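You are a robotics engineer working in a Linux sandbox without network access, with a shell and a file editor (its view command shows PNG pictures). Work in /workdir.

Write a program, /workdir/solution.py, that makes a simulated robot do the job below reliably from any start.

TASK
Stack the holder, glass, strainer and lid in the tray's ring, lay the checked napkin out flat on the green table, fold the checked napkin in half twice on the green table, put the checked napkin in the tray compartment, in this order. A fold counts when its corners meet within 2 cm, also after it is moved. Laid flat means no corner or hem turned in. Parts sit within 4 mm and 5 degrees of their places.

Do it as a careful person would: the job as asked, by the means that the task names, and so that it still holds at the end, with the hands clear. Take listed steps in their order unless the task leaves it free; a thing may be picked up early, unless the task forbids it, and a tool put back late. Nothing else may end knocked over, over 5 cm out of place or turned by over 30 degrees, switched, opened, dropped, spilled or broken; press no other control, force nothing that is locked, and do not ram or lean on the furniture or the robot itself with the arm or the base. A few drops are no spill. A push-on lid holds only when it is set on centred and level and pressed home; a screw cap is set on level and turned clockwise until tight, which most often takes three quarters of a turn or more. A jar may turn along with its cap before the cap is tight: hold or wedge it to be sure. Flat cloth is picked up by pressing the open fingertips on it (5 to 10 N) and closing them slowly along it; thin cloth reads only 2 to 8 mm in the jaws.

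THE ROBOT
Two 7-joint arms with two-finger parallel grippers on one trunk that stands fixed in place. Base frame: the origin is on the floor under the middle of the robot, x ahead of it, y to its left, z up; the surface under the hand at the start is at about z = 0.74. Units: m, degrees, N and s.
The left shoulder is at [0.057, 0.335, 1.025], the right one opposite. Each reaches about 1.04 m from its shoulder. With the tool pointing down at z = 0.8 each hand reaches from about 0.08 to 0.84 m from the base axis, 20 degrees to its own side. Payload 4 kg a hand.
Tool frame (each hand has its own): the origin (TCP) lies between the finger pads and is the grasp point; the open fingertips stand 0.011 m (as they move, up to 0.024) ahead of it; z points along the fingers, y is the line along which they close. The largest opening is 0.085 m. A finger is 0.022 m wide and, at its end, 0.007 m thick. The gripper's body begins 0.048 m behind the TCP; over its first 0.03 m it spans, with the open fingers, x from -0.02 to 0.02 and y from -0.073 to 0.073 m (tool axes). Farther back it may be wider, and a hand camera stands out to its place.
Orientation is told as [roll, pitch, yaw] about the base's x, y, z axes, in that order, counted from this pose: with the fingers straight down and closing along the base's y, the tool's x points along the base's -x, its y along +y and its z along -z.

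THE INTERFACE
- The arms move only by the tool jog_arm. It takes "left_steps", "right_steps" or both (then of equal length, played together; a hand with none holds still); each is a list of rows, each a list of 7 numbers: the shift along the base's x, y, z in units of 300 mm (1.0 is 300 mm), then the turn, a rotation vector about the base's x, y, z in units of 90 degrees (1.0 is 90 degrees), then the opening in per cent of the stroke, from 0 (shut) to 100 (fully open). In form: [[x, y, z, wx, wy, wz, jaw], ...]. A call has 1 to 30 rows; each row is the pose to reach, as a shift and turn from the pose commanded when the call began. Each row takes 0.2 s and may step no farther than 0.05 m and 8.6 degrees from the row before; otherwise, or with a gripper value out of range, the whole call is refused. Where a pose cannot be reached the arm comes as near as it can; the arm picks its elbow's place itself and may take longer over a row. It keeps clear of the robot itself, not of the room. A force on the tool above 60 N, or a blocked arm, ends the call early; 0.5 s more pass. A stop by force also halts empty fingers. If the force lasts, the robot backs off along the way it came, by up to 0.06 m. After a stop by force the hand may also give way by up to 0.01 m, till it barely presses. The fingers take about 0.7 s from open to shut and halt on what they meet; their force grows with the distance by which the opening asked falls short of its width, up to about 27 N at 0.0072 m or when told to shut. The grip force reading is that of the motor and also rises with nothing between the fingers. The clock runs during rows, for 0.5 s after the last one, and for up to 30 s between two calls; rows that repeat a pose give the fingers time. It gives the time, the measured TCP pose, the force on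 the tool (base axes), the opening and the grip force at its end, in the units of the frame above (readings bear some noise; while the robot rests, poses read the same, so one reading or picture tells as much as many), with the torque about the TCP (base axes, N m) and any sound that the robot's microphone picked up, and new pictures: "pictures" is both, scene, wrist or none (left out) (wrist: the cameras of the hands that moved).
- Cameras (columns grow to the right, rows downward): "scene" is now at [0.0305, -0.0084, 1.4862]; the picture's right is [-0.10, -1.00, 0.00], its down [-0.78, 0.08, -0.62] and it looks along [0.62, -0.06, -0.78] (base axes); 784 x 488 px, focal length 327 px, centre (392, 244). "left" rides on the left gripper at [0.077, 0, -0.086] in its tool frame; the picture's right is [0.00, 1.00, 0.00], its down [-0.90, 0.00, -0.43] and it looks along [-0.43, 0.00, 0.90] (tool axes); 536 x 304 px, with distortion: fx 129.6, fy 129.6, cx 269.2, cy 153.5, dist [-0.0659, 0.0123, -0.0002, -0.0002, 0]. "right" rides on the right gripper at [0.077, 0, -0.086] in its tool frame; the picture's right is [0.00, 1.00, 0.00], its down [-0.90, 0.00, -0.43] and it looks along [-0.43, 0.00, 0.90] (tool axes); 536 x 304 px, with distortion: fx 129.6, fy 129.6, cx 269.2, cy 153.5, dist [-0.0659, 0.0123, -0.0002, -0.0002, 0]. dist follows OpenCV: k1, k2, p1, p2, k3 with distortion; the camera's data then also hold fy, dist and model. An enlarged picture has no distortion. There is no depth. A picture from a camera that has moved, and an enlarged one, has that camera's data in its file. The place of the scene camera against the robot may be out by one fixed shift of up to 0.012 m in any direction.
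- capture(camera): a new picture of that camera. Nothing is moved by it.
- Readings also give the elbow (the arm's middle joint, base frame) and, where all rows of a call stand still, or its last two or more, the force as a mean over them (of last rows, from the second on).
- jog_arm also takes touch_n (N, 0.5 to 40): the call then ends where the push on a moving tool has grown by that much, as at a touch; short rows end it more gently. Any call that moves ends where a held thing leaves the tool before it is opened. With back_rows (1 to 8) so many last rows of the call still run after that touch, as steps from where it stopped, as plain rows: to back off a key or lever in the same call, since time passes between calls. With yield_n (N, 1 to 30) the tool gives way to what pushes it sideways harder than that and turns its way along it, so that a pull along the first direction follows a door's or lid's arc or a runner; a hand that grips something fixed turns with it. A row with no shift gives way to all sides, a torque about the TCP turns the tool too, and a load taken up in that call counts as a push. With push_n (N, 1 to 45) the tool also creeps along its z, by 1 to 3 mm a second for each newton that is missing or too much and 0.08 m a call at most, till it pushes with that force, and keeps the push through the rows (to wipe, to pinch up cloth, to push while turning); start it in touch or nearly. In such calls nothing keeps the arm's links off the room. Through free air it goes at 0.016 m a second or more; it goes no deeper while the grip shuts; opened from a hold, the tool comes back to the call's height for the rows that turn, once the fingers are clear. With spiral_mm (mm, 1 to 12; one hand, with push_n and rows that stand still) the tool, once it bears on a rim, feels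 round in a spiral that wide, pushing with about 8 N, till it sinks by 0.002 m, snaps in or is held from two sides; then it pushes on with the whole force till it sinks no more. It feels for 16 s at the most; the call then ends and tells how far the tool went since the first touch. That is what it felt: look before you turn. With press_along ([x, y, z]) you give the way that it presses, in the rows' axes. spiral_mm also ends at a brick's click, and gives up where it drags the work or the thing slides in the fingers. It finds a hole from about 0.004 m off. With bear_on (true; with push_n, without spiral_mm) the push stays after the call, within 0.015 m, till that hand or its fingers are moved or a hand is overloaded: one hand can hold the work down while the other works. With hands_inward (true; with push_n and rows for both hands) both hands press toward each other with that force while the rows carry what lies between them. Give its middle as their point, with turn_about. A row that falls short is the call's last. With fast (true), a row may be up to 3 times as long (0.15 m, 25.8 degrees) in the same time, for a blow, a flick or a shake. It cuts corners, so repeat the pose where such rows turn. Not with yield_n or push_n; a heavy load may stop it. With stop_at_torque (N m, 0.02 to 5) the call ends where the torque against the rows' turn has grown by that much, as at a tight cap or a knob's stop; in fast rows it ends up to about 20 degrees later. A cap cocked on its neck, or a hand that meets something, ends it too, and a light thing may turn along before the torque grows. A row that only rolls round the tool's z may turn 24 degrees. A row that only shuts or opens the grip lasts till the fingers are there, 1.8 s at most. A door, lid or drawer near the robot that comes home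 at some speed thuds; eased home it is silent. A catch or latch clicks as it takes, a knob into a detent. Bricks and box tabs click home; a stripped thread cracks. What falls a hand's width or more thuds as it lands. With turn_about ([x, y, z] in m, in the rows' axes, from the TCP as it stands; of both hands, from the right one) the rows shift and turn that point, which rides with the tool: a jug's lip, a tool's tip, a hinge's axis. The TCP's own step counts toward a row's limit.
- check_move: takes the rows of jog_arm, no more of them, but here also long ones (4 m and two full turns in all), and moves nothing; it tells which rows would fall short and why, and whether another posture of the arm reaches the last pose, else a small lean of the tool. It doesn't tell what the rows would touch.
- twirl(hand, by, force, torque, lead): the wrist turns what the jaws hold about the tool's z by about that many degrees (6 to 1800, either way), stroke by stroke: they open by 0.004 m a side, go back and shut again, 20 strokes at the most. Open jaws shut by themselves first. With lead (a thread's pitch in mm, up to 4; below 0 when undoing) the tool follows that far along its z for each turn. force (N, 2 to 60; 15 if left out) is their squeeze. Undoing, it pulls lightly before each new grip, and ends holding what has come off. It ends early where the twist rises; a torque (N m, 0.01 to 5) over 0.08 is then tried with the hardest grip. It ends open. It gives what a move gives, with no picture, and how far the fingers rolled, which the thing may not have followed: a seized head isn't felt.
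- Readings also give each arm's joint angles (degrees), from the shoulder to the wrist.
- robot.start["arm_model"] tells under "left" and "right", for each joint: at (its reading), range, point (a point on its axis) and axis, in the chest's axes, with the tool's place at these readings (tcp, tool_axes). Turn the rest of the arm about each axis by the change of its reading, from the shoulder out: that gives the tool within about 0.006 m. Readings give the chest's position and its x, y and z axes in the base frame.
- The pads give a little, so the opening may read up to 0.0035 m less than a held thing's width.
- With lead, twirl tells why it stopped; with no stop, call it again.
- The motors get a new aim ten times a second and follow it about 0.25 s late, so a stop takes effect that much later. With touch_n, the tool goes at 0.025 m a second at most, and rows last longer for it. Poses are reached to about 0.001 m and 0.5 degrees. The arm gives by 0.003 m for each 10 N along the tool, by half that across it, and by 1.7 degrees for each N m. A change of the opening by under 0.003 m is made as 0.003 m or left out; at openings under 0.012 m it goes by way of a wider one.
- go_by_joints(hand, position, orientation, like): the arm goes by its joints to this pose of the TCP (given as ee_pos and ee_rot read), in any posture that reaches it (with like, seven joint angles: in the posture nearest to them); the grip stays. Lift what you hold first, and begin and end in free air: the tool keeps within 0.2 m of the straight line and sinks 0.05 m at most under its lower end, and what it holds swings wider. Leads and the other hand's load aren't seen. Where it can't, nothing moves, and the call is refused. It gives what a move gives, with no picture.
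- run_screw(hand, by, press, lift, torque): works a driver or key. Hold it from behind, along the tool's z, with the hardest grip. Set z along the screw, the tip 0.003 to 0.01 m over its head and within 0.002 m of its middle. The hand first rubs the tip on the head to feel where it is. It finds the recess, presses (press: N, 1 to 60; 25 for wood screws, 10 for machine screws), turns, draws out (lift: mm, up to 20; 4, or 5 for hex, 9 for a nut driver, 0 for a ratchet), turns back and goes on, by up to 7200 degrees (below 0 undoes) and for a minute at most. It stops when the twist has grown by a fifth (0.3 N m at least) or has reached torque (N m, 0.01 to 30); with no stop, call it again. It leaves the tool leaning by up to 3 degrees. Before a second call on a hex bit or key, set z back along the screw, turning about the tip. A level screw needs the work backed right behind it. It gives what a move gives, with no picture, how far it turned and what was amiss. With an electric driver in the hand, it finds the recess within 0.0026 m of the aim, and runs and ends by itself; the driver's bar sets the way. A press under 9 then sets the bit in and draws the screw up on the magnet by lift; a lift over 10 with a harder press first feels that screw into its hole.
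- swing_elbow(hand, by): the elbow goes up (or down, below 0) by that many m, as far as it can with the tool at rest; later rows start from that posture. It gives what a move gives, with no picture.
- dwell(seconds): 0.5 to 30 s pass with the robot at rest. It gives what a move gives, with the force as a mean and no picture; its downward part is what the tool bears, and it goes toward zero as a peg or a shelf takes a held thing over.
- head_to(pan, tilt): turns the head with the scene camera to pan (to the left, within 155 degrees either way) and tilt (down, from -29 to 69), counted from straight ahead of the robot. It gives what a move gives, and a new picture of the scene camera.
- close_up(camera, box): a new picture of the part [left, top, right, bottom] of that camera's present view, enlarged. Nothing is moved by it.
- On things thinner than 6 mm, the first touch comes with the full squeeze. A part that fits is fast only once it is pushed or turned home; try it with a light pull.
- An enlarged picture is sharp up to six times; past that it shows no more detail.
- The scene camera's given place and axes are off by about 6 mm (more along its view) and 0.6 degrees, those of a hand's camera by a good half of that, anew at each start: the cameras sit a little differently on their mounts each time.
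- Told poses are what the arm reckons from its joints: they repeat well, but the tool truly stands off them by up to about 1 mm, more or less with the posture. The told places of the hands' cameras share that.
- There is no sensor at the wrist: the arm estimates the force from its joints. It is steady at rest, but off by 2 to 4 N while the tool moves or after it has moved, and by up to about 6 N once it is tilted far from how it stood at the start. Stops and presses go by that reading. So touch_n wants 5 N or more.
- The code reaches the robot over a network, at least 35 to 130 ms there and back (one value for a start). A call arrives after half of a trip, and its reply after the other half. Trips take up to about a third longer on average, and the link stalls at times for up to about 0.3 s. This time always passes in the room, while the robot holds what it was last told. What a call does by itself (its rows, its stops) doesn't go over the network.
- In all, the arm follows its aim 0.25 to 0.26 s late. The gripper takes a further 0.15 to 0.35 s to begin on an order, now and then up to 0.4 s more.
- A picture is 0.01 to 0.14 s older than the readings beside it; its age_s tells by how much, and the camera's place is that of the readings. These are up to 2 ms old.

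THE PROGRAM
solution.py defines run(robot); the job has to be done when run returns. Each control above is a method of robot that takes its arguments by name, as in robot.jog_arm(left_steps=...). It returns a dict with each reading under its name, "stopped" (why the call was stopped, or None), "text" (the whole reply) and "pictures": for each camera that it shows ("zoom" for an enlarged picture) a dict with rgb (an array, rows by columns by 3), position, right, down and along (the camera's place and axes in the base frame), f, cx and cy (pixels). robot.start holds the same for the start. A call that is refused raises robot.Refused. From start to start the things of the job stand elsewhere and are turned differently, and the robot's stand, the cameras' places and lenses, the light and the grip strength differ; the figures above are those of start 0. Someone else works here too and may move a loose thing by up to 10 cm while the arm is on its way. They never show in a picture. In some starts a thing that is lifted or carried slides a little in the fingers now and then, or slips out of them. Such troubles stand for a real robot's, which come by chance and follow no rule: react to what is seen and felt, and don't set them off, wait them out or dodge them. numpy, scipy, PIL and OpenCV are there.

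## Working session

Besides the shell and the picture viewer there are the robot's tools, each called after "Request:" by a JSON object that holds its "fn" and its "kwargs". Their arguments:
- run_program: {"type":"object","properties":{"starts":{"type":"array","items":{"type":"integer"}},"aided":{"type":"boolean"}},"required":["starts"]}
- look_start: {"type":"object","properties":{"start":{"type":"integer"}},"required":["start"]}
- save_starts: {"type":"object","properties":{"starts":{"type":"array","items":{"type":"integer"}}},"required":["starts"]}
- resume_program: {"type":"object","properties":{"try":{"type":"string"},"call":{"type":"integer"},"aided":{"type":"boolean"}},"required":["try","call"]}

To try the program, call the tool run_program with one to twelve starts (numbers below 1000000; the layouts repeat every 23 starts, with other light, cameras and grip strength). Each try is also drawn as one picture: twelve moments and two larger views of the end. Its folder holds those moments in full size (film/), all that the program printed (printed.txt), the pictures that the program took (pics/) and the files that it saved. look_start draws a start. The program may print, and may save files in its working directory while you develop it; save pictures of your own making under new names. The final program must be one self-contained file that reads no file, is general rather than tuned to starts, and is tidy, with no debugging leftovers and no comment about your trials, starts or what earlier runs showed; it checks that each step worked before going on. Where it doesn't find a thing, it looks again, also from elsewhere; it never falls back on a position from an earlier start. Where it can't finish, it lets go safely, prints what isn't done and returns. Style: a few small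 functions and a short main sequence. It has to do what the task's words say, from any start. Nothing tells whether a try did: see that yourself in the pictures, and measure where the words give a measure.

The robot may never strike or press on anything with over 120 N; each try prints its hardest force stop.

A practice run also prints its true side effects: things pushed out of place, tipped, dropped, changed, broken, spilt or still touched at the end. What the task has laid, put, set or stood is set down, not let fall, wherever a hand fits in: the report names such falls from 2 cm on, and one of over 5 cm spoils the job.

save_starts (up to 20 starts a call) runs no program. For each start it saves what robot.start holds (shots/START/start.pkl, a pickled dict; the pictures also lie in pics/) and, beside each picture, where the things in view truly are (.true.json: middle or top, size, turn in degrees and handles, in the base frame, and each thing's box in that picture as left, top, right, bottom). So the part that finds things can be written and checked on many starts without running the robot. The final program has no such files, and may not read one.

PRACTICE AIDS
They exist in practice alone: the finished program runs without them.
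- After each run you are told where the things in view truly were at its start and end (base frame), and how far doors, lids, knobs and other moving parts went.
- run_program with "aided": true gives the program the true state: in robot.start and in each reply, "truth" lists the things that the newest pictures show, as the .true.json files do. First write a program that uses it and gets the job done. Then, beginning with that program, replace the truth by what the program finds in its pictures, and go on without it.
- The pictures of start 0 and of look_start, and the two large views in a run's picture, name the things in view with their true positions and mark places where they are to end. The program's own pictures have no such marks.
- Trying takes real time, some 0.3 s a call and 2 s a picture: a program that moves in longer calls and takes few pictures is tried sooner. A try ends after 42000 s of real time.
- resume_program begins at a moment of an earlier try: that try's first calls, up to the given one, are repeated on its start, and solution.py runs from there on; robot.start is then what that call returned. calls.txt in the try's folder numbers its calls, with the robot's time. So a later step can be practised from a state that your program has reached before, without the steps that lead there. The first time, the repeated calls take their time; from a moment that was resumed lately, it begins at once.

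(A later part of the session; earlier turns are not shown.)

```bash
cd /workdir/src; ls -la; cat ALL; wc -l *.py; ls /workdir/runs | tail -15
```

```text
total 308
drwxr-xr-x 3 agent agent  4096 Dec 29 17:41 .
drwxr-xr-x 8 agent agent  4096 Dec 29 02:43 ..
-rw-r--r-- 1 agent agent    59 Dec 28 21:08 ALL
-rw-r--r-- 1 agent agent  9747 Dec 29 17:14 core.py
-rw-r--r-- 1 agent agent  9255 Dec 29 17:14 dbg.py
-rw-r--r-- 1 agent agent   941 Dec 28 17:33 dd.py
-rw-r--r-- 1 agent agent   797 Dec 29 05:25 ev.py
-rw-r--r-- 1 agent agent  4772 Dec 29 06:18 ev2.py
-rw-r--r-- 1 agent agent 16679 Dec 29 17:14 fold.py
-rwxr-xr-x 1 agent agent   370 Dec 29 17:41 gs.sh
-rw-r--r-- 1 agent agent  1692 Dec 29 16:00 lay.py
-rw-r--r-- 1 agent agent  1263 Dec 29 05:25 lg.py
-rw-r--r-- 1 agent agent  1412 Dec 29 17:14 main.py
-rwxr-xr-x 1 agent agent   125 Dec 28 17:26 mk.sh
-rw-r--r-- 1 agent agent  3605 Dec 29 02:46 mock.py
-rw-r--r-- 1 agent agent   793 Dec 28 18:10 n7.py
-rw-r--r-- 1 agent agent   838 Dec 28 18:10 n8.py
-rw-r--r-- 1 agent agent  6573 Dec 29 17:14 napkin.py
drwxr-xr-x 2 agent agent  4096 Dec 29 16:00 old
-rw-r--r-- 1 agent agent 15248 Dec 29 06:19 parts.py
-rwxr-xr-x 1 agent agent   182 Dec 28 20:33 pp.sh
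-rw-r--r-- 1 agent agent  2295 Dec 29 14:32 rg.py
-rwxr-xr-x 1 agent agent   486 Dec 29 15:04 rs.sh
-rwxr-xr-x 1 agent agent   307 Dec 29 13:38 sc.sh
-rw-r--r-- 1 agent agent 14003 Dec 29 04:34 see.py
-rw-r--r-- 1 agent agent  1048 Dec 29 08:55 sheet.py
-rw-r--r-- 1 agent agent 19567 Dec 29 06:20 stack.py
-rw-r--r-- 1 agent agent   827 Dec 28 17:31 t0.py
-rw-r--r-- 1 agent agent   860 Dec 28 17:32 t1.py
-rw-r--r-- 1 agent agent   836 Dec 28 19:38 t10.py
-rw-r--r-- 1 agent agent   562 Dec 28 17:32 t2.py
-rw-r--r-- 1 agent agent  2348 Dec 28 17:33 t3.py
-rw-r--r-- 1 agent agent  1452 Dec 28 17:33 t4.py
-rw-r--r-- 1 agent agent  1422 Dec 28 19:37 t5.py
-rw-r--r-- 1 agent agent   721 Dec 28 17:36 t6.py
-rw-r--r-- 1 agent agent   361 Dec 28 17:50 t7.py
-rw-r--r-- 1 agent agent  2255 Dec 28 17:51 t8.py
-rw-r--r-- 1 agent agent   887 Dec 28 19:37 t9.py
-rw-r--r-- 1 agent agent  1423 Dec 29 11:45 tb.py
-rw-r--r-- 1 agent agent   974 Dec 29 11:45 tb1.py
-rw-r--r-- 1 agent agent  2304 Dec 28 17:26 x1.py
-rw-r--r-- 1 agent agent   333 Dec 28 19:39 x2.py
-rw-r--r-- 1 agent agent   377 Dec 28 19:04 x3.py
-rw-r--r-- 1 agent agent   272 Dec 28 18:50 x4.py
-rw-r--r-- 1 agent agent  1002 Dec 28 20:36 x5.py
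-rw-r--r-- 1 agent agent  1606 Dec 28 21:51 x6.py
-rw-r--r-- 1 agent agent   716 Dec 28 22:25 x7.py
-rw-r--r-- 1 agent agent  1254 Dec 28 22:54 x8.py
-rw-r--r-- 1 agent agent    72 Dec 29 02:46 x9.py
-rw-r--r-- 1 agent agent   219 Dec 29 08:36 xc.py
-rw-r--r-- 1 agent agent  1175 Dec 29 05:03 xd.py
-rw-r--r-- 1 agent agent   687 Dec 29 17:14 xe.py
-rw-r--r-- 1 agent agent  2312 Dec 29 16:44 xs.py
-rw-r--r-- 1 agent agent 13817 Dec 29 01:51 xv.py
core.py see.py parts.py stack.py napkin.py fold.py main.py
   244 core.py
   140 dbg.py
    16 dd.py
    11 ev.py
    68 ev2.py
   311 fold.py
    20 lay.py
    17 lg.py
    36 main.py
    43 mock.py
    13 n7.py
    12 n8.py
   131 napkin.py
   244 parts.py
    31 rg.py
   297 see.py
    17 sheet.py
   371 stack.py
    17 t0.py
    15 t1.py
    10 t10.py
    10 t2.py
    33 t3.py
    19 t4.py
    20 t5.py
    12 t6.py
     7 t7.py
    33 t8.py
    13 t9.py
    21 tb.py
    11 tb1.py
    37 x1.py
     9 x2.py
     8 x3.py
     7 x4.py
    12 x5.py
    20 x6.py
    12 x7.py
    15 x8.py
     2 x9.py
     3 xc.py
    17 xd.py
    12 xe.py
    36 xs.py
   153 xv.py
  2586 total
094_start314
094_start315
094_start317
095_start323
095_start324
095_start325
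095_start329
095_start330
095_start331
095_start334
095_start335
095_start336
095_start337
095_start338
095_start340
```

```bash
cd /workdir/src; cat core.py see.py
```

```text
from collections import namedtuple
from contextlib import suppress
from itertools import cycle, product

import cv2
import numpy as np
from scipy.ndimage import gaussian_filter1d
from scipy.optimize import least_squares
from scipy.spatial.transform import Rotation

HANDS = ("left", "right")
UP = np.array([0.0, 0.0, 1.0])
TABLE = 0.74
STROKE = 0.085
EMPTY = 0.0008
WRIST = 0.3095
SHOULDER = {"left": np.array([0.057, 0.335, 1.025]), "right": np.array([0.057, -0.335, 1.025])}
FINGERS_DOWN = np.diag([-1.0, 1.0, -1.0])


class Trouble(Exception):
    """A step did not work out."""


class Slipped(Trouble):
    """What a hand held has left it."""


# ---------------------------------------------------------------- geometry

def norm(v):
    return np.linalg.norm(v, axis=-1)


def unit(v):
    v = np.asarray(v, float)
    return v / (norm(v)[..., None] + 1e-12)


def level(v):
    return np.asarray(v, float) * [1, 1, 0]


def heading(v):
    return np.degrees(np.arctan2(v[1], v[0]))


def towards(degrees):
    return np.array([np.cos(np.radians(degrees)), np.sin(np.radians(degrees)), 0.0])


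def leftward(way):
    return np.cross(UP, way)


def turn(axis, degrees):
    return Rotation.from_rotvec(unit(axis) * np.radians(degrees)).as_matrix()


def angle(a, b):
    return np.degrees(np.arccos(np.clip(unit(a) @ unit(b), -1, 1)))


def tool(yaw, pitch=0.0):
    """Tool axes: fingers down, turned by yaw, leaning to the camera's side by pitch."""
    return turn(UP, yaw) @ FINGERS_DOWN @ turn([0, 1, 0], pitch)


def bearing(hand, point):
    return heading(point - SHOULDER[hand])


def wrap(degrees):
    return (degrees + 180) % 360 - 180


def align(a, b):
    """The smallest turn that takes direction a to direction b."""
    return turn(np.cross(a, b), angle(a, b))


def yaw_of(axes):
    return heading(-(align(axes[:, 2], -UP) @ axes)[:, 0])


def twist(hand, position, axes):
    """About how far the last joint stands from the middle of its range."""
    return wrap(bearing(hand, position) - 180 - yaw_of(axes))


def stretch(hand, position, axes):
    """Distance from shoulder to wrist."""
    return norm(position - WRIST * axes[:, 2] - SHOULDER[hand])


def reachable(hand, position, axes):
    return 0.255 < stretch(hand, position, axes) < 0.712 and abs(twist(hand, position, axes)) < 150


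def fingertips(width):
    """How far the fingertips stand ahead of the TCP at this opening."""
    return 0.0245 - 0.0135 * (width / STROKE) ** 2.2


TIP = fingertips(0)


def within_reach(hand, tip, axes, hinge=None):
    """These axes, leaning from or to the shoulder as far as it takes to get the shut fingertips to tip."""
    hinge = -leftward(level(tip - SHOULDER[hand])) if hinge is None else hinge
    for lean in sorted(range(-20, 56), key=abs):
        leaning = turn(hinge, lean) @ axes
        if 0.275 < stretch(hand, tip - TIP * leaning[:, 2], leaning) < 0.703:
            return leaning
    return axes


def aloft(hand, point, axes, height):
    """The pose that has the fingertips at this height over point."""
    tip = level(point) + UP * height
    axes = within_reach(hand, tip, axes)
    return tip - TIP * axes[:, 2], axes


# ---------------------------------------------------------------- arms

class Arms:
    """Moves the hands along straight lines and keeps the newest readings."""

    def __init__(self, robot):
        self.robot = robot
        self.state = robot.start
        self.jaw = {h: min(100.0, 100 * self.width(h) / STROKE) for h in HANDS}

    def pose(self, hand):
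        axes = Rotation.from_euler("xyz", self.state[hand + "_ee_rot"], degrees=True).as_matrix()
        return np.array(self.state[hand + "_ee_pos"], float), axes @ FINGERS_DOWN

    def width(self, hand):
        return self.state[hand + "_gripper_width"]

    def wait(self, seconds):
        self.state = self.robot.dwell(seconds=seconds)

    def rows(self, paths, step, swing):
        """Cuts paths of (position, axes, jaw) into rows; None keeps a value."""
        now = {h: (*self.pose(h), self.jaw[h]) for h in paths}
        rows = {h: [] for h in paths}
        for points in zip(*paths.values()):
            goal = {h: [old if new is None else new for old, new in zip(now[h], (*p, None, None, None))]
                    for h, p in zip(paths, points)}
            spin = {h: Rotation.from_matrix(goal[h][1] @ now[h][1].T).as_rotvec() for h in paths}
            need = max(max(norm(goal[h][0] - now[h][0]) / step, np.degrees(norm(spin[h])) / swing) for h in paths)
            count = max(1, int(np.ceil(need - 1e-6)))
            for h in paths:
                (p, axes, jaw), (p1, _, jaw1) = now[h], goal[h]
                rows[h] += [(p + t * (p1 - p), Rotation.from_rotvec(t * spin[h]).as_matrix() @ axes, jaw + t * (jaw1 - jaw))
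                            for t in np.arange(1, count + 1) / count]
            now = goal
        return rows

    def go(self, paths, step=0.045, swing=8.0, **options):
        """Plays the paths of one or both hands together; tells why it stopped early, if it did."""
        rows = self.rows(paths, step, swing)
        while any(rows.values()):
            steps = {}
            for h in rows:
                p0, axes0 = self.pose(h)
                steps[h] = np.array([[*(p - p0) / 0.3, *Rotation.from_matrix(axes @ axes0.T).as_rotvec() / (np.pi / 2),
                                      np.clip(jaw, 0, 100)] for p, axes, jaw in rows[h][:30]])
            count = min(int(np.cumprod(norm(s[:, 3:6]) < 1.75).sum()) for s in steps.values())
            self.state = self.robot.jog_arm(**{h + "_steps": s[:count].tolist() for h, s in steps.items()}, **options)
            for h in rows:
                self.jaw[h] = rows[h][count - 1][2]
                rows[h] = rows[h][count:]
            if "left the tool" in (self.state["stopped"] or ""):
                raise Slipped("what the hand held has slipped out")
            if self.state["stopped"] or "out of reach" in self.state["text"]:
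                return self.state["stopped"] or "out of reach"
        return None

    def carry(self, paths, step):
        """Takes cloth along paths, passing over rows that fall short; tells whether the hands got to their ends."""
        rows = self.rows(paths, step, 8.0)
        while any(rows.values()):
            try:
                if not self.go(rows):
                    break
            except Slipped:
                # Fingers that settle on bunched cloth are reported like a slip.
                if min(self.width(h) for h in paths) < EMPTY:
                    raise
            nearest = sum(norm([row[0] for row in rows[h]] - self.pose(h)[0]) for h in rows).argmin()
            rows = {h: rows[h][nearest + 1:] for h in rows}
        return all(norm(self.pose(h)[0] - paths[h][-1][0]) < 0.02 for h in paths)

    def raise_elbows(self):
        """Sets elbows upright that have sunk towards the other arm."""
        for hand, side in zip(HANDS, (1, -1)):
            position, axes = self.pose(hand)
            outward = side * leftward(unit(level(position - WRIST * axes[:, 2] - SHOULDER[hand])))
            if (self.state[hand + "_elbow"] - SHOULDER[hand]) @ outward < -0.05:
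                with suppress(self.robot.Refused):
                    self.state = self.robot.swing_elbow(hand=hand, by=0.3)

    def move(self, hand, position=None, axes=None, jaw=None, **options):
        return self.go({hand: [(position, axes, jaw)]}, **options)

    def arrived(self, hand, position, axes):
        p, now = self.pose(hand)
        return norm(p - position) < 0.005 and Rotation.from_matrix(axes @ now.T).magnitude() < 0.05

    def route(self, hand, position, axes, jaw):
        """A straight path that turns the hand the way round that its last joint allows."""
        p0, axes0 = self.pose(hand)
        joint = self.state[hand + "_joint angles"][6] * (1 if hand == "left" else -1)
        twist0 = joint + wrap(twist(hand, p0, axes0) - joint)
        spin = wrap(bearing(hand, position) - bearing(hand, p0)) - twist(hand, position, axes) + twist0
        lean0, lean1 = (Rotation.from_matrix(align(-UP, a[:, 2])).as_rotvec() for a in (axes0, axes))
        count = int(max(norm(position - p0) / 0.044, (abs(spin) + np.degrees(norm(lean1 - lean0))) / 7.9)) + 1
        return [(p0 + t * (position - p0),
                 Rotation.from_rotvec(lean0 + t * (lean1 - lean0)).as_matrix() @ tool(yaw_of(axes0) + t * spin), jaw)
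                for t in np.arange(1, count + 1) / count]

    def travel(self, goals, jaw=None):
        """Takes hands through free air to their (position, axes)."""
        paths = {h: self.route(h, *goal, jaw) for h, goal in goals.items()}
        count = max(map(len, paths.values()))
        self.go({h: path + path[-1:] * (count - len(path)) for h, path in paths.items()})
        for hand, (position, axes) in goals.items():
            if not self.arrived(hand, position, axes):
                self.go({hand: self.route(hand, position, axes, jaw)})
            if not self.arrived(hand, position, axes):
                self.change_posture(hand, position, axes)

    def change_posture(self, hand, position, axes):
        side = 1 if hand == "left" else -1
        like = [-side * bearing(hand, position), 35, 0, 80, 0, 65, side * twist(hand, position, axes)]
        orientation = Rotation.from_matrix(axes @ FINGERS_DOWN).as_euler("xyz", degrees=True)
        try:
            self.state = self.robot.go_by_joints(hand=hand, position=position.tolist(),
                                                 orientation=orientation.tolist(), like=[float(q) for q in like])
        except self.robot.Refused:
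            raise Trouble(f"the {hand} hand cannot get where it is needed") from None


# ---------------------------------------------------------------- cameras

CAMERAS = ("scene", *HANDS)


class View:
    """A picture with its camera. Colours are scaled so that the table reads (1, 1, 1)."""

    def __init__(self, picture, green, fix=np.zeros(6)):
        image = (picture["rgb"].astype(np.float32) + 3) / np.float32(green)
        # Where red is overexposed, it is at least as strong as on white cloth.
        image[..., 0] = np.maximum(image[..., 0], 1.27 * image[..., 1] * (picture["rgb"][..., 0] > 250))
        image = cv2.GaussianBlur(image, (0, 0), 0.7)
        table = image[(np.abs(redness(image)) < 0.07) & (np.abs(blueness(image)) < 0.07)]
        self.image = image / (np.median(table[:, 1]) if len(table) > 500 else np.float32(1))
        self.told = np.array(picture["position"]), np.array([picture[k] for k in ("right", "down", "along")]).T
        self.f, self.middle = picture["f"], np.array([picture["cx"], picture["cy"]])
        self.correct(fix)

    def correct(self, fix):
        """Applies the error of the camera's mount: a shift and a turn in its own axes."""
        position, axes = self.told
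        self.fix = fix
        self.position = position + axes @ fix[:3]
        self.axes = axes @ Rotation.from_rotvec(fix[3:]).as_matrix()

    def scale(self, point):
        """Pixels to a metre at this point."""
        return self.f / norm(point - self.position)

    def project(self, points):
        q = (points - self.position) @ self.axes
        return self.middle + self.f * q[..., :2] / np.maximum(q[..., 2:], 1e-3)

    def onto(self, pixels, z):
        q = (pixels - self.middle) / self.f
        rays = q @ self.axes[:, :2].T + self.axes[:, 2]
        return self.position + rays * (z - self.position[2]) / rays[..., 2:]

    def sample(self, pixels, image=None):
        """Colours at these pixels; NaN outside the picture."""
        image = self.image if image is None else image
        flat = np.float32(pixels).reshape(-1, 2)
        grid = np.resize(flat, (len(flat) // 1024 + 1, 1024, 2))
        values = cv2.remap(image, grid, None, cv2.INTER_LINEAR, borderValue=(np.nan,) * 4)
        return values.reshape(-1, *image.shape[2:])[:len(flat)].reshape(pixels.shape[:-1] + image.shape[2:])

    def across(self, points, tangents):
        """Pixels of points on a line, and the line's normals in the picture."""
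        pixels = self.project(points)
        along = unit(self.project(points + 1e-4 * tangents) - pixels)
        return pixels, np.stack([-along[..., 1], along[..., 0]], -1)


class Eyes:
    """Takes enlarged pictures with the scene camera and the hands' cameras."""

    def __init__(self, robot, arms):
        self.robot, self.arms = robot, arms
        self.raw = dict(robot.start["pictures"])
        self.poses = {h: arms.pose(h) for h in HANDS}
        self.green = dict.fromkeys(CAMERAS)
        self.fix = dict.fromkeys(CAMERAS, np.zeros(6))

    def picture(self, camera, point=None, half=None):
        """The whole view, or the part that shows half (m) to every side of point."""
        raw = self.raw[camera]
        size = np.array(raw["rgb"].shape[1::-1])
        middle, span = size / 2, size / 2
        if point is not None:
            if camera in HANDS:
                (p0, axes0), (p, axes) = self.poses[camera], self.arms.pose(camera)
                point = p0 + axes0 @ axes.T @ (point - p)
            view = View(raw, (1, 1, 1), self.fix[camera])
            span = span * min(1, half * view.f / max(0.05, (point - view.position) @ view.axes[:, 2]) / span[1])
            middle = np.clip(view.project(point), span, size - span)
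        box = [int(round(v)) for v in (*(middle - span), *(middle + span))]
        return self.robot.close_up(camera=camera, box=box)["pictures"]["zoom"]

    def look(self, camera, point=None, half=None):
        picture = self.picture(camera, point, half)
        if self.green[camera] is None:
            self.green[camera] = table_green(picture if point is None else self.picture(camera))
        return View(picture, self.green[camera], self.fix[camera])

    def both(self, point, half=0.075):
        return [self.look("scene", point, half + 0.025), self.look("left", point, half)]

    def calibrate(self, hand):
        """Measures how a hand's camera sits on its mount; tells whether that worked."""
        position, axes = self.arms.pose(hand)
        fix = fit_fingers(View(self.picture(hand, position, 0.036), (128, 128, 128)), position, axes)
        if fix is not None:
            self.fix[hand] = fix
        return fix is not None

    def shift_scene(self, shift):
        """Corrects the scene camera's place by a shift in the base frame."""
        self.fix["scene"] = self.fix["scene"] + np.append(shift @ View(self.raw["scene"], (1, 1, 1)).axes, np.zeros(3))

    def turn_head(self, pan, tilt):
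        self.arms.state = self.robot.head_to(pan=pan, tilt=tilt)
        self.raw["scene"] = self.arms.state["pictures"]["scene"]


def redness(colour):
    return np.log(colour[..., 0] / colour[..., 1])


def blueness(colour):
    return np.log(colour[..., 2] / colour[..., 1])


def table_green(picture):
    """The commonest colour at table height in front of the robot. A hand's own fingers are left out."""
    view = View(picture, (1, 1, 1))
    upper = picture["rgb"][:int(0.55 * len(picture["rgb"]))] + np.float32(3)
    colours = view.sample(view.project(plan_grid(0.005)), upper).reshape(-1, 3)
    colours = colours[(colours[:, 1] > 45) & (redness(colours) < 0.05) & (blueness(colours) < -0.05)]
    if len(colours) < 300:
        raise Trouble("the green table is not in view")
    return np.median(colours, 0)


def plan_grid(cell, z=TABLE, low=(0.25, -0.8), high=(1.05, 0.8)):
    x, y = np.meshgrid(np.arange(low[0], high[0], cell), np.arange(low[1], high[1], cell), indexing="ij")
    return np.stack([x, y, np.full_like(x, z)], -1)


def peak(profiles, offsets):
    """Where each profile is highest, between its samples, and how high."""
    profiles = np.nan_to_num(profiles)
    best = profiles[:, 1:-1].argmax(1) + 1
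    a, b, c = (profiles[np.arange(len(best)), best + k] for k in (-1, 0, 1))
    shift = np.clip(0.5 * (a - c) / np.minimum(a - 2 * b + c, -1e-9), -1, 1)
    return offsets[best] + shift * (offsets[1] - offsets[0]), b


PAD_EDGES = np.array([[(9.5, 47, 10.2), (9.5, 43.5, 10.2)], [(5, 42.6, 11.5), (-5, 42.6, 11.5)],
                      [(-11, 42.6, 2), (-11, 42.6, -20)], [(11, 44.1, -20), (11, 44.1, 2)]]) / 1000


def fit_fingers(view, position, axes):
    """The error of a hand camera's mount, by the edges of the wide open fingers; None if they are not clear."""
    lines = position + np.concatenate([PAD_EDGES, PAD_EDGES[:, ::-1] * [1, -1, 1]]) @ axes.T
    points = np.linspace(lines[:, 0], lines[:, 1], 8, axis=1).reshape(-1, 3)
    normals = view.across(points, np.repeat(unit(lines[:, 1] - lines[:, 0]), 8, 0))[1]
    shifts = np.mgrid[-9:9:0.5, -9:9:0.5, -18:18].reshape(3, -1).T / 1000
    pixels, light = view.project(points - (shifts @ view.axes.T)[:, None]), np.log(view.image).mean(2)
    contrast = np.nan_to_num(view.sample(pixels + 2.5 * normals, light) - view.sample(pixels - 2.5 * normals, light))
    fix = np.append(shifts[np.clip(contrast, -0.5, 0.5).mean(1).argmax()], np.zeros(3))

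    def misfit(fix):
        view.correct(fix)
        errors = ((view.project(points) - found) * normals).sum(1) * (strength > 0.01)
        return np.append(errors, fix / [0.002, 0.002, 0.004, 0.005, 0.005, 0.005])

    offsets = np.arange(-3.5, 3.6, 0.5)
    for _ in range(3):
        view.correct(fix)
        pixels = view.project(points)
        colours = view.sample(pixels[:, None] + normals[:, None] * offsets[:, None])
        offset, strength = peak(norm(np.gradient(colours, axis=1)), offsets)
        found = pixels + normals * offset[:, None]
        fix = least_squares(misfit, fix, loss="soft_l1", x_scale=0.003).x
    return fix if np.mean((np.abs(misfit(fix)[:-6]) < 0.6) & (strength > 0.01)) > 0.6 else None


# ---------------------------------------------------------------- the tray

TRAY_SIZE = np.array([0.336, 0.236, 0.02])
RING_PLACE = np.array([0.11, 0, 0.006])
COMPARTMENT, COMPARTMENT_SIZE = np.array([-0.052, 0, 0]), np.array([0.22, 0.216, 1])


def spot_tray(view):
    """Rough (x, y, yaw) of a wooden rectangle with green all round it."""
    cell = 0.005
    grid = plan_grid(cell, TABLE + 0.01)
    red = np.nan_to_num(redness(view.sample(view.project(grid))), nan=0.3)
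    wood, green = np.float32(np.abs(red - 0.52) < 0.15), np.float32(np.abs(red) < 0.15)
    offsets = plan_grid(cell, 0, (-0.25, -0.25), (0.251, 0.251))
    best = 0, None
    for yaw in range(-90, 90, 3):
        out = (np.abs(offsets @ turn(UP, yaw)) - TRAY_SIZE / 2)[..., :2].max(-1)
        inside, around = np.float32((out < -0.005) & (out > -0.05)), np.float32((out > 0.008) & (out < 0.025))
        score = cv2.filter2D(wood, -1, inside / inside.sum()) * cv2.filter2D(green, -1, around / around.sum())
        if score.max() > best[0]:
            best = score.max(), np.array([*grid.reshape(-1, 3)[score.argmax(), :2], yaw])
    return best[1] if best[0] > 0.45 else None


def tray_outline(tray, view):
    """Points on the tray's outline as seen from this camera, in the tray's frame, with their outward directions."""
    eye = (view.position - [tray[0], tray[1], TABLE]) @ turn(UP, tray[2])
    points, outward = [], []
    for out in np.array([[1.0, 0, 0], [0, 1, 0], [-1, 0, 0], [0, -1, 0]]):
        side = np.cross(UP, out)
        reach, half = abs(out @ TRAY_SIZE) / 2, abs(side @ TRAY_SIZE) / 2 - 0.015
        height = 0 if eye @ out > reach else TRAY_SIZE[2]
        points += [out * reach + side * t + UP * height for t in np.linspace(-half, half, 40)]
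        outward += [out] * 40
    return np.array(points), np.array(outward)


def on_tray(tray, points):
    return points @ turn(UP, tray[2]).T + [tray[0], tray[1], TABLE]


def tray_edges(tray, view, reach):
    """Finds the step from wood to green within reach of the expected outline."""
    points, outward = tray_outline(tray, view)
    pixels, normals = view.across(on_tray(tray, points), leftward(outward) @ turn(UP, tray[2]).T)
    span = max(4.0, reach * view.scale(on_tray(tray, np.zeros(3))))
    offsets = np.arange(-span, span, 0.5)
    colour = view.sample(pixels[:, None] + normals[:, None] * offsets[:, None])
    beyond = view.sample(pixels[:, None] + normals[:, None] * (offsets[:, None] + 4))
    fall = -np.gradient(colour[..., 0] - colour[..., 1], axis=1) * (np.abs(redness(beyond)) < 0.17)
    offset, strength = peak(fall, offsets)
    good = strength > 0.02
    return points[good], (pixels + normals * offset[:, None])[good], normals[good]


def fit_tray(view, known=None):
    """The tray's (x, y, yaw) and the error of the camera's mount; None if the tray is not clear.

    With a known tray the mount is fitted to the tray's outline, otherwise the tray itself.
    """
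    guess = spot_tray(view)
    if guess is None:
        return None
    start = np.append(guess if known is None else known, view.fix)
    slack = np.array([0.05, 0.05, 10, 0, 0, 0, 0, 0, 0] if known is None else [0, 0, 0, 0.008, 0.008, 0.016, 0.008, 0.008, 0.008])
    guess[2] = start[2] + wrap(2 * (guess[2] - start[2])) / 2

    def misfit(change):
        x = start + slack * change
        view.correct(x[3:])
        return np.append(((view.project(on_tray(x, points)) - pixels) * normals).sum(1), change)

    change = np.zeros(9)
    for reach in (0.018, 0.006, 0.003, 0.003):
        points, pixels, normals = tray_edges(guess, view, reach)
        if len(points) < 50:
            return None
        change = least_squares(misfit, change, loss="soft_l1").x
        errors, guess = np.abs(misfit(change)), start + slack * change
    return (guess[:3], guess[3:]) if np.median(errors) < 1.0 and np.abs(change).max() < 4 else None


def tray_support(tray, view):
    """How many points of the tray's outline show where they should."""
    points, pixels, normals = tray_edges(tray, view, 0.004)
    return (np.abs(((view.project(on_tray(tray, points)) - pixels) * normals).sum(1)) < 1.5).sum()


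def tray_now(eyes, tray):
    """The tray's (x, y, yaw) if it shows clearly better in a new place nearby, else the known one."""
    view = eyes.look("scene", on_tray(tray, np.zeros(3)), 0.28)
    seen = fit_tray(view)
    if seen:
        change = np.append(seen[0][:2] - tray[:2], wrap(2 * (seen[0][2] - tray[2])) / 2)
        if norm(change[:2]) < 0.13 and abs(change[2]) < 35 and tray_support(tray + change, view) > tray_support(tray, view) + 30:
            return tray + change
    return tray


def measure_tray(arms, eyes):
    """Calibrates the hands' cameras, measures the tray with one of them and calibrates the scene camera by it."""
    rough = spot_tray(eyes.look("scene"))
    if rough is None:
        return None
    middle = on_tray(rough, np.zeros(3))
    scene = eyes.look("scene", middle, 0.22)
    yaw = -90 if arms.state["left_joint angles"][6] < 0 else -270
    arms.travel({"left": aloft("left", middle + 0.03 * towards(yaw), tool(yaw), 0.93),
                 "right": aloft("right", middle + [0, -0.5, 0], tool(-270), 0.9)}, jaw=100)
    close = all(eyes.calibrate(hand) for hand in HANDS) and fit_tray(eyes.look("left", middle, 0.2))
    both = close and fit_tray(scene, close[0])
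    if not both:
        return None
    tray, eyes.fix["scene"] = both
    return tray


def survey(arms, eyes):
    """Gives the tray's (x, y, yaw), looking again with the hands aside and the head turned if need be."""
    for pan in (0, 25, -25, 0):
        tray = measure_tray(arms, eyes)
        if tray is not None:
            return tray
        arms.travel({"left": (np.array([0.42, 0.55, 1.0]), tool(-90 if pan else -270)),
                     "right": (np.array([0.42, -0.55, 1.0]), tool(-255))})
        eyes.turn_head(pan, 50)
    raise Trouble("the tray is not to be seen")
```

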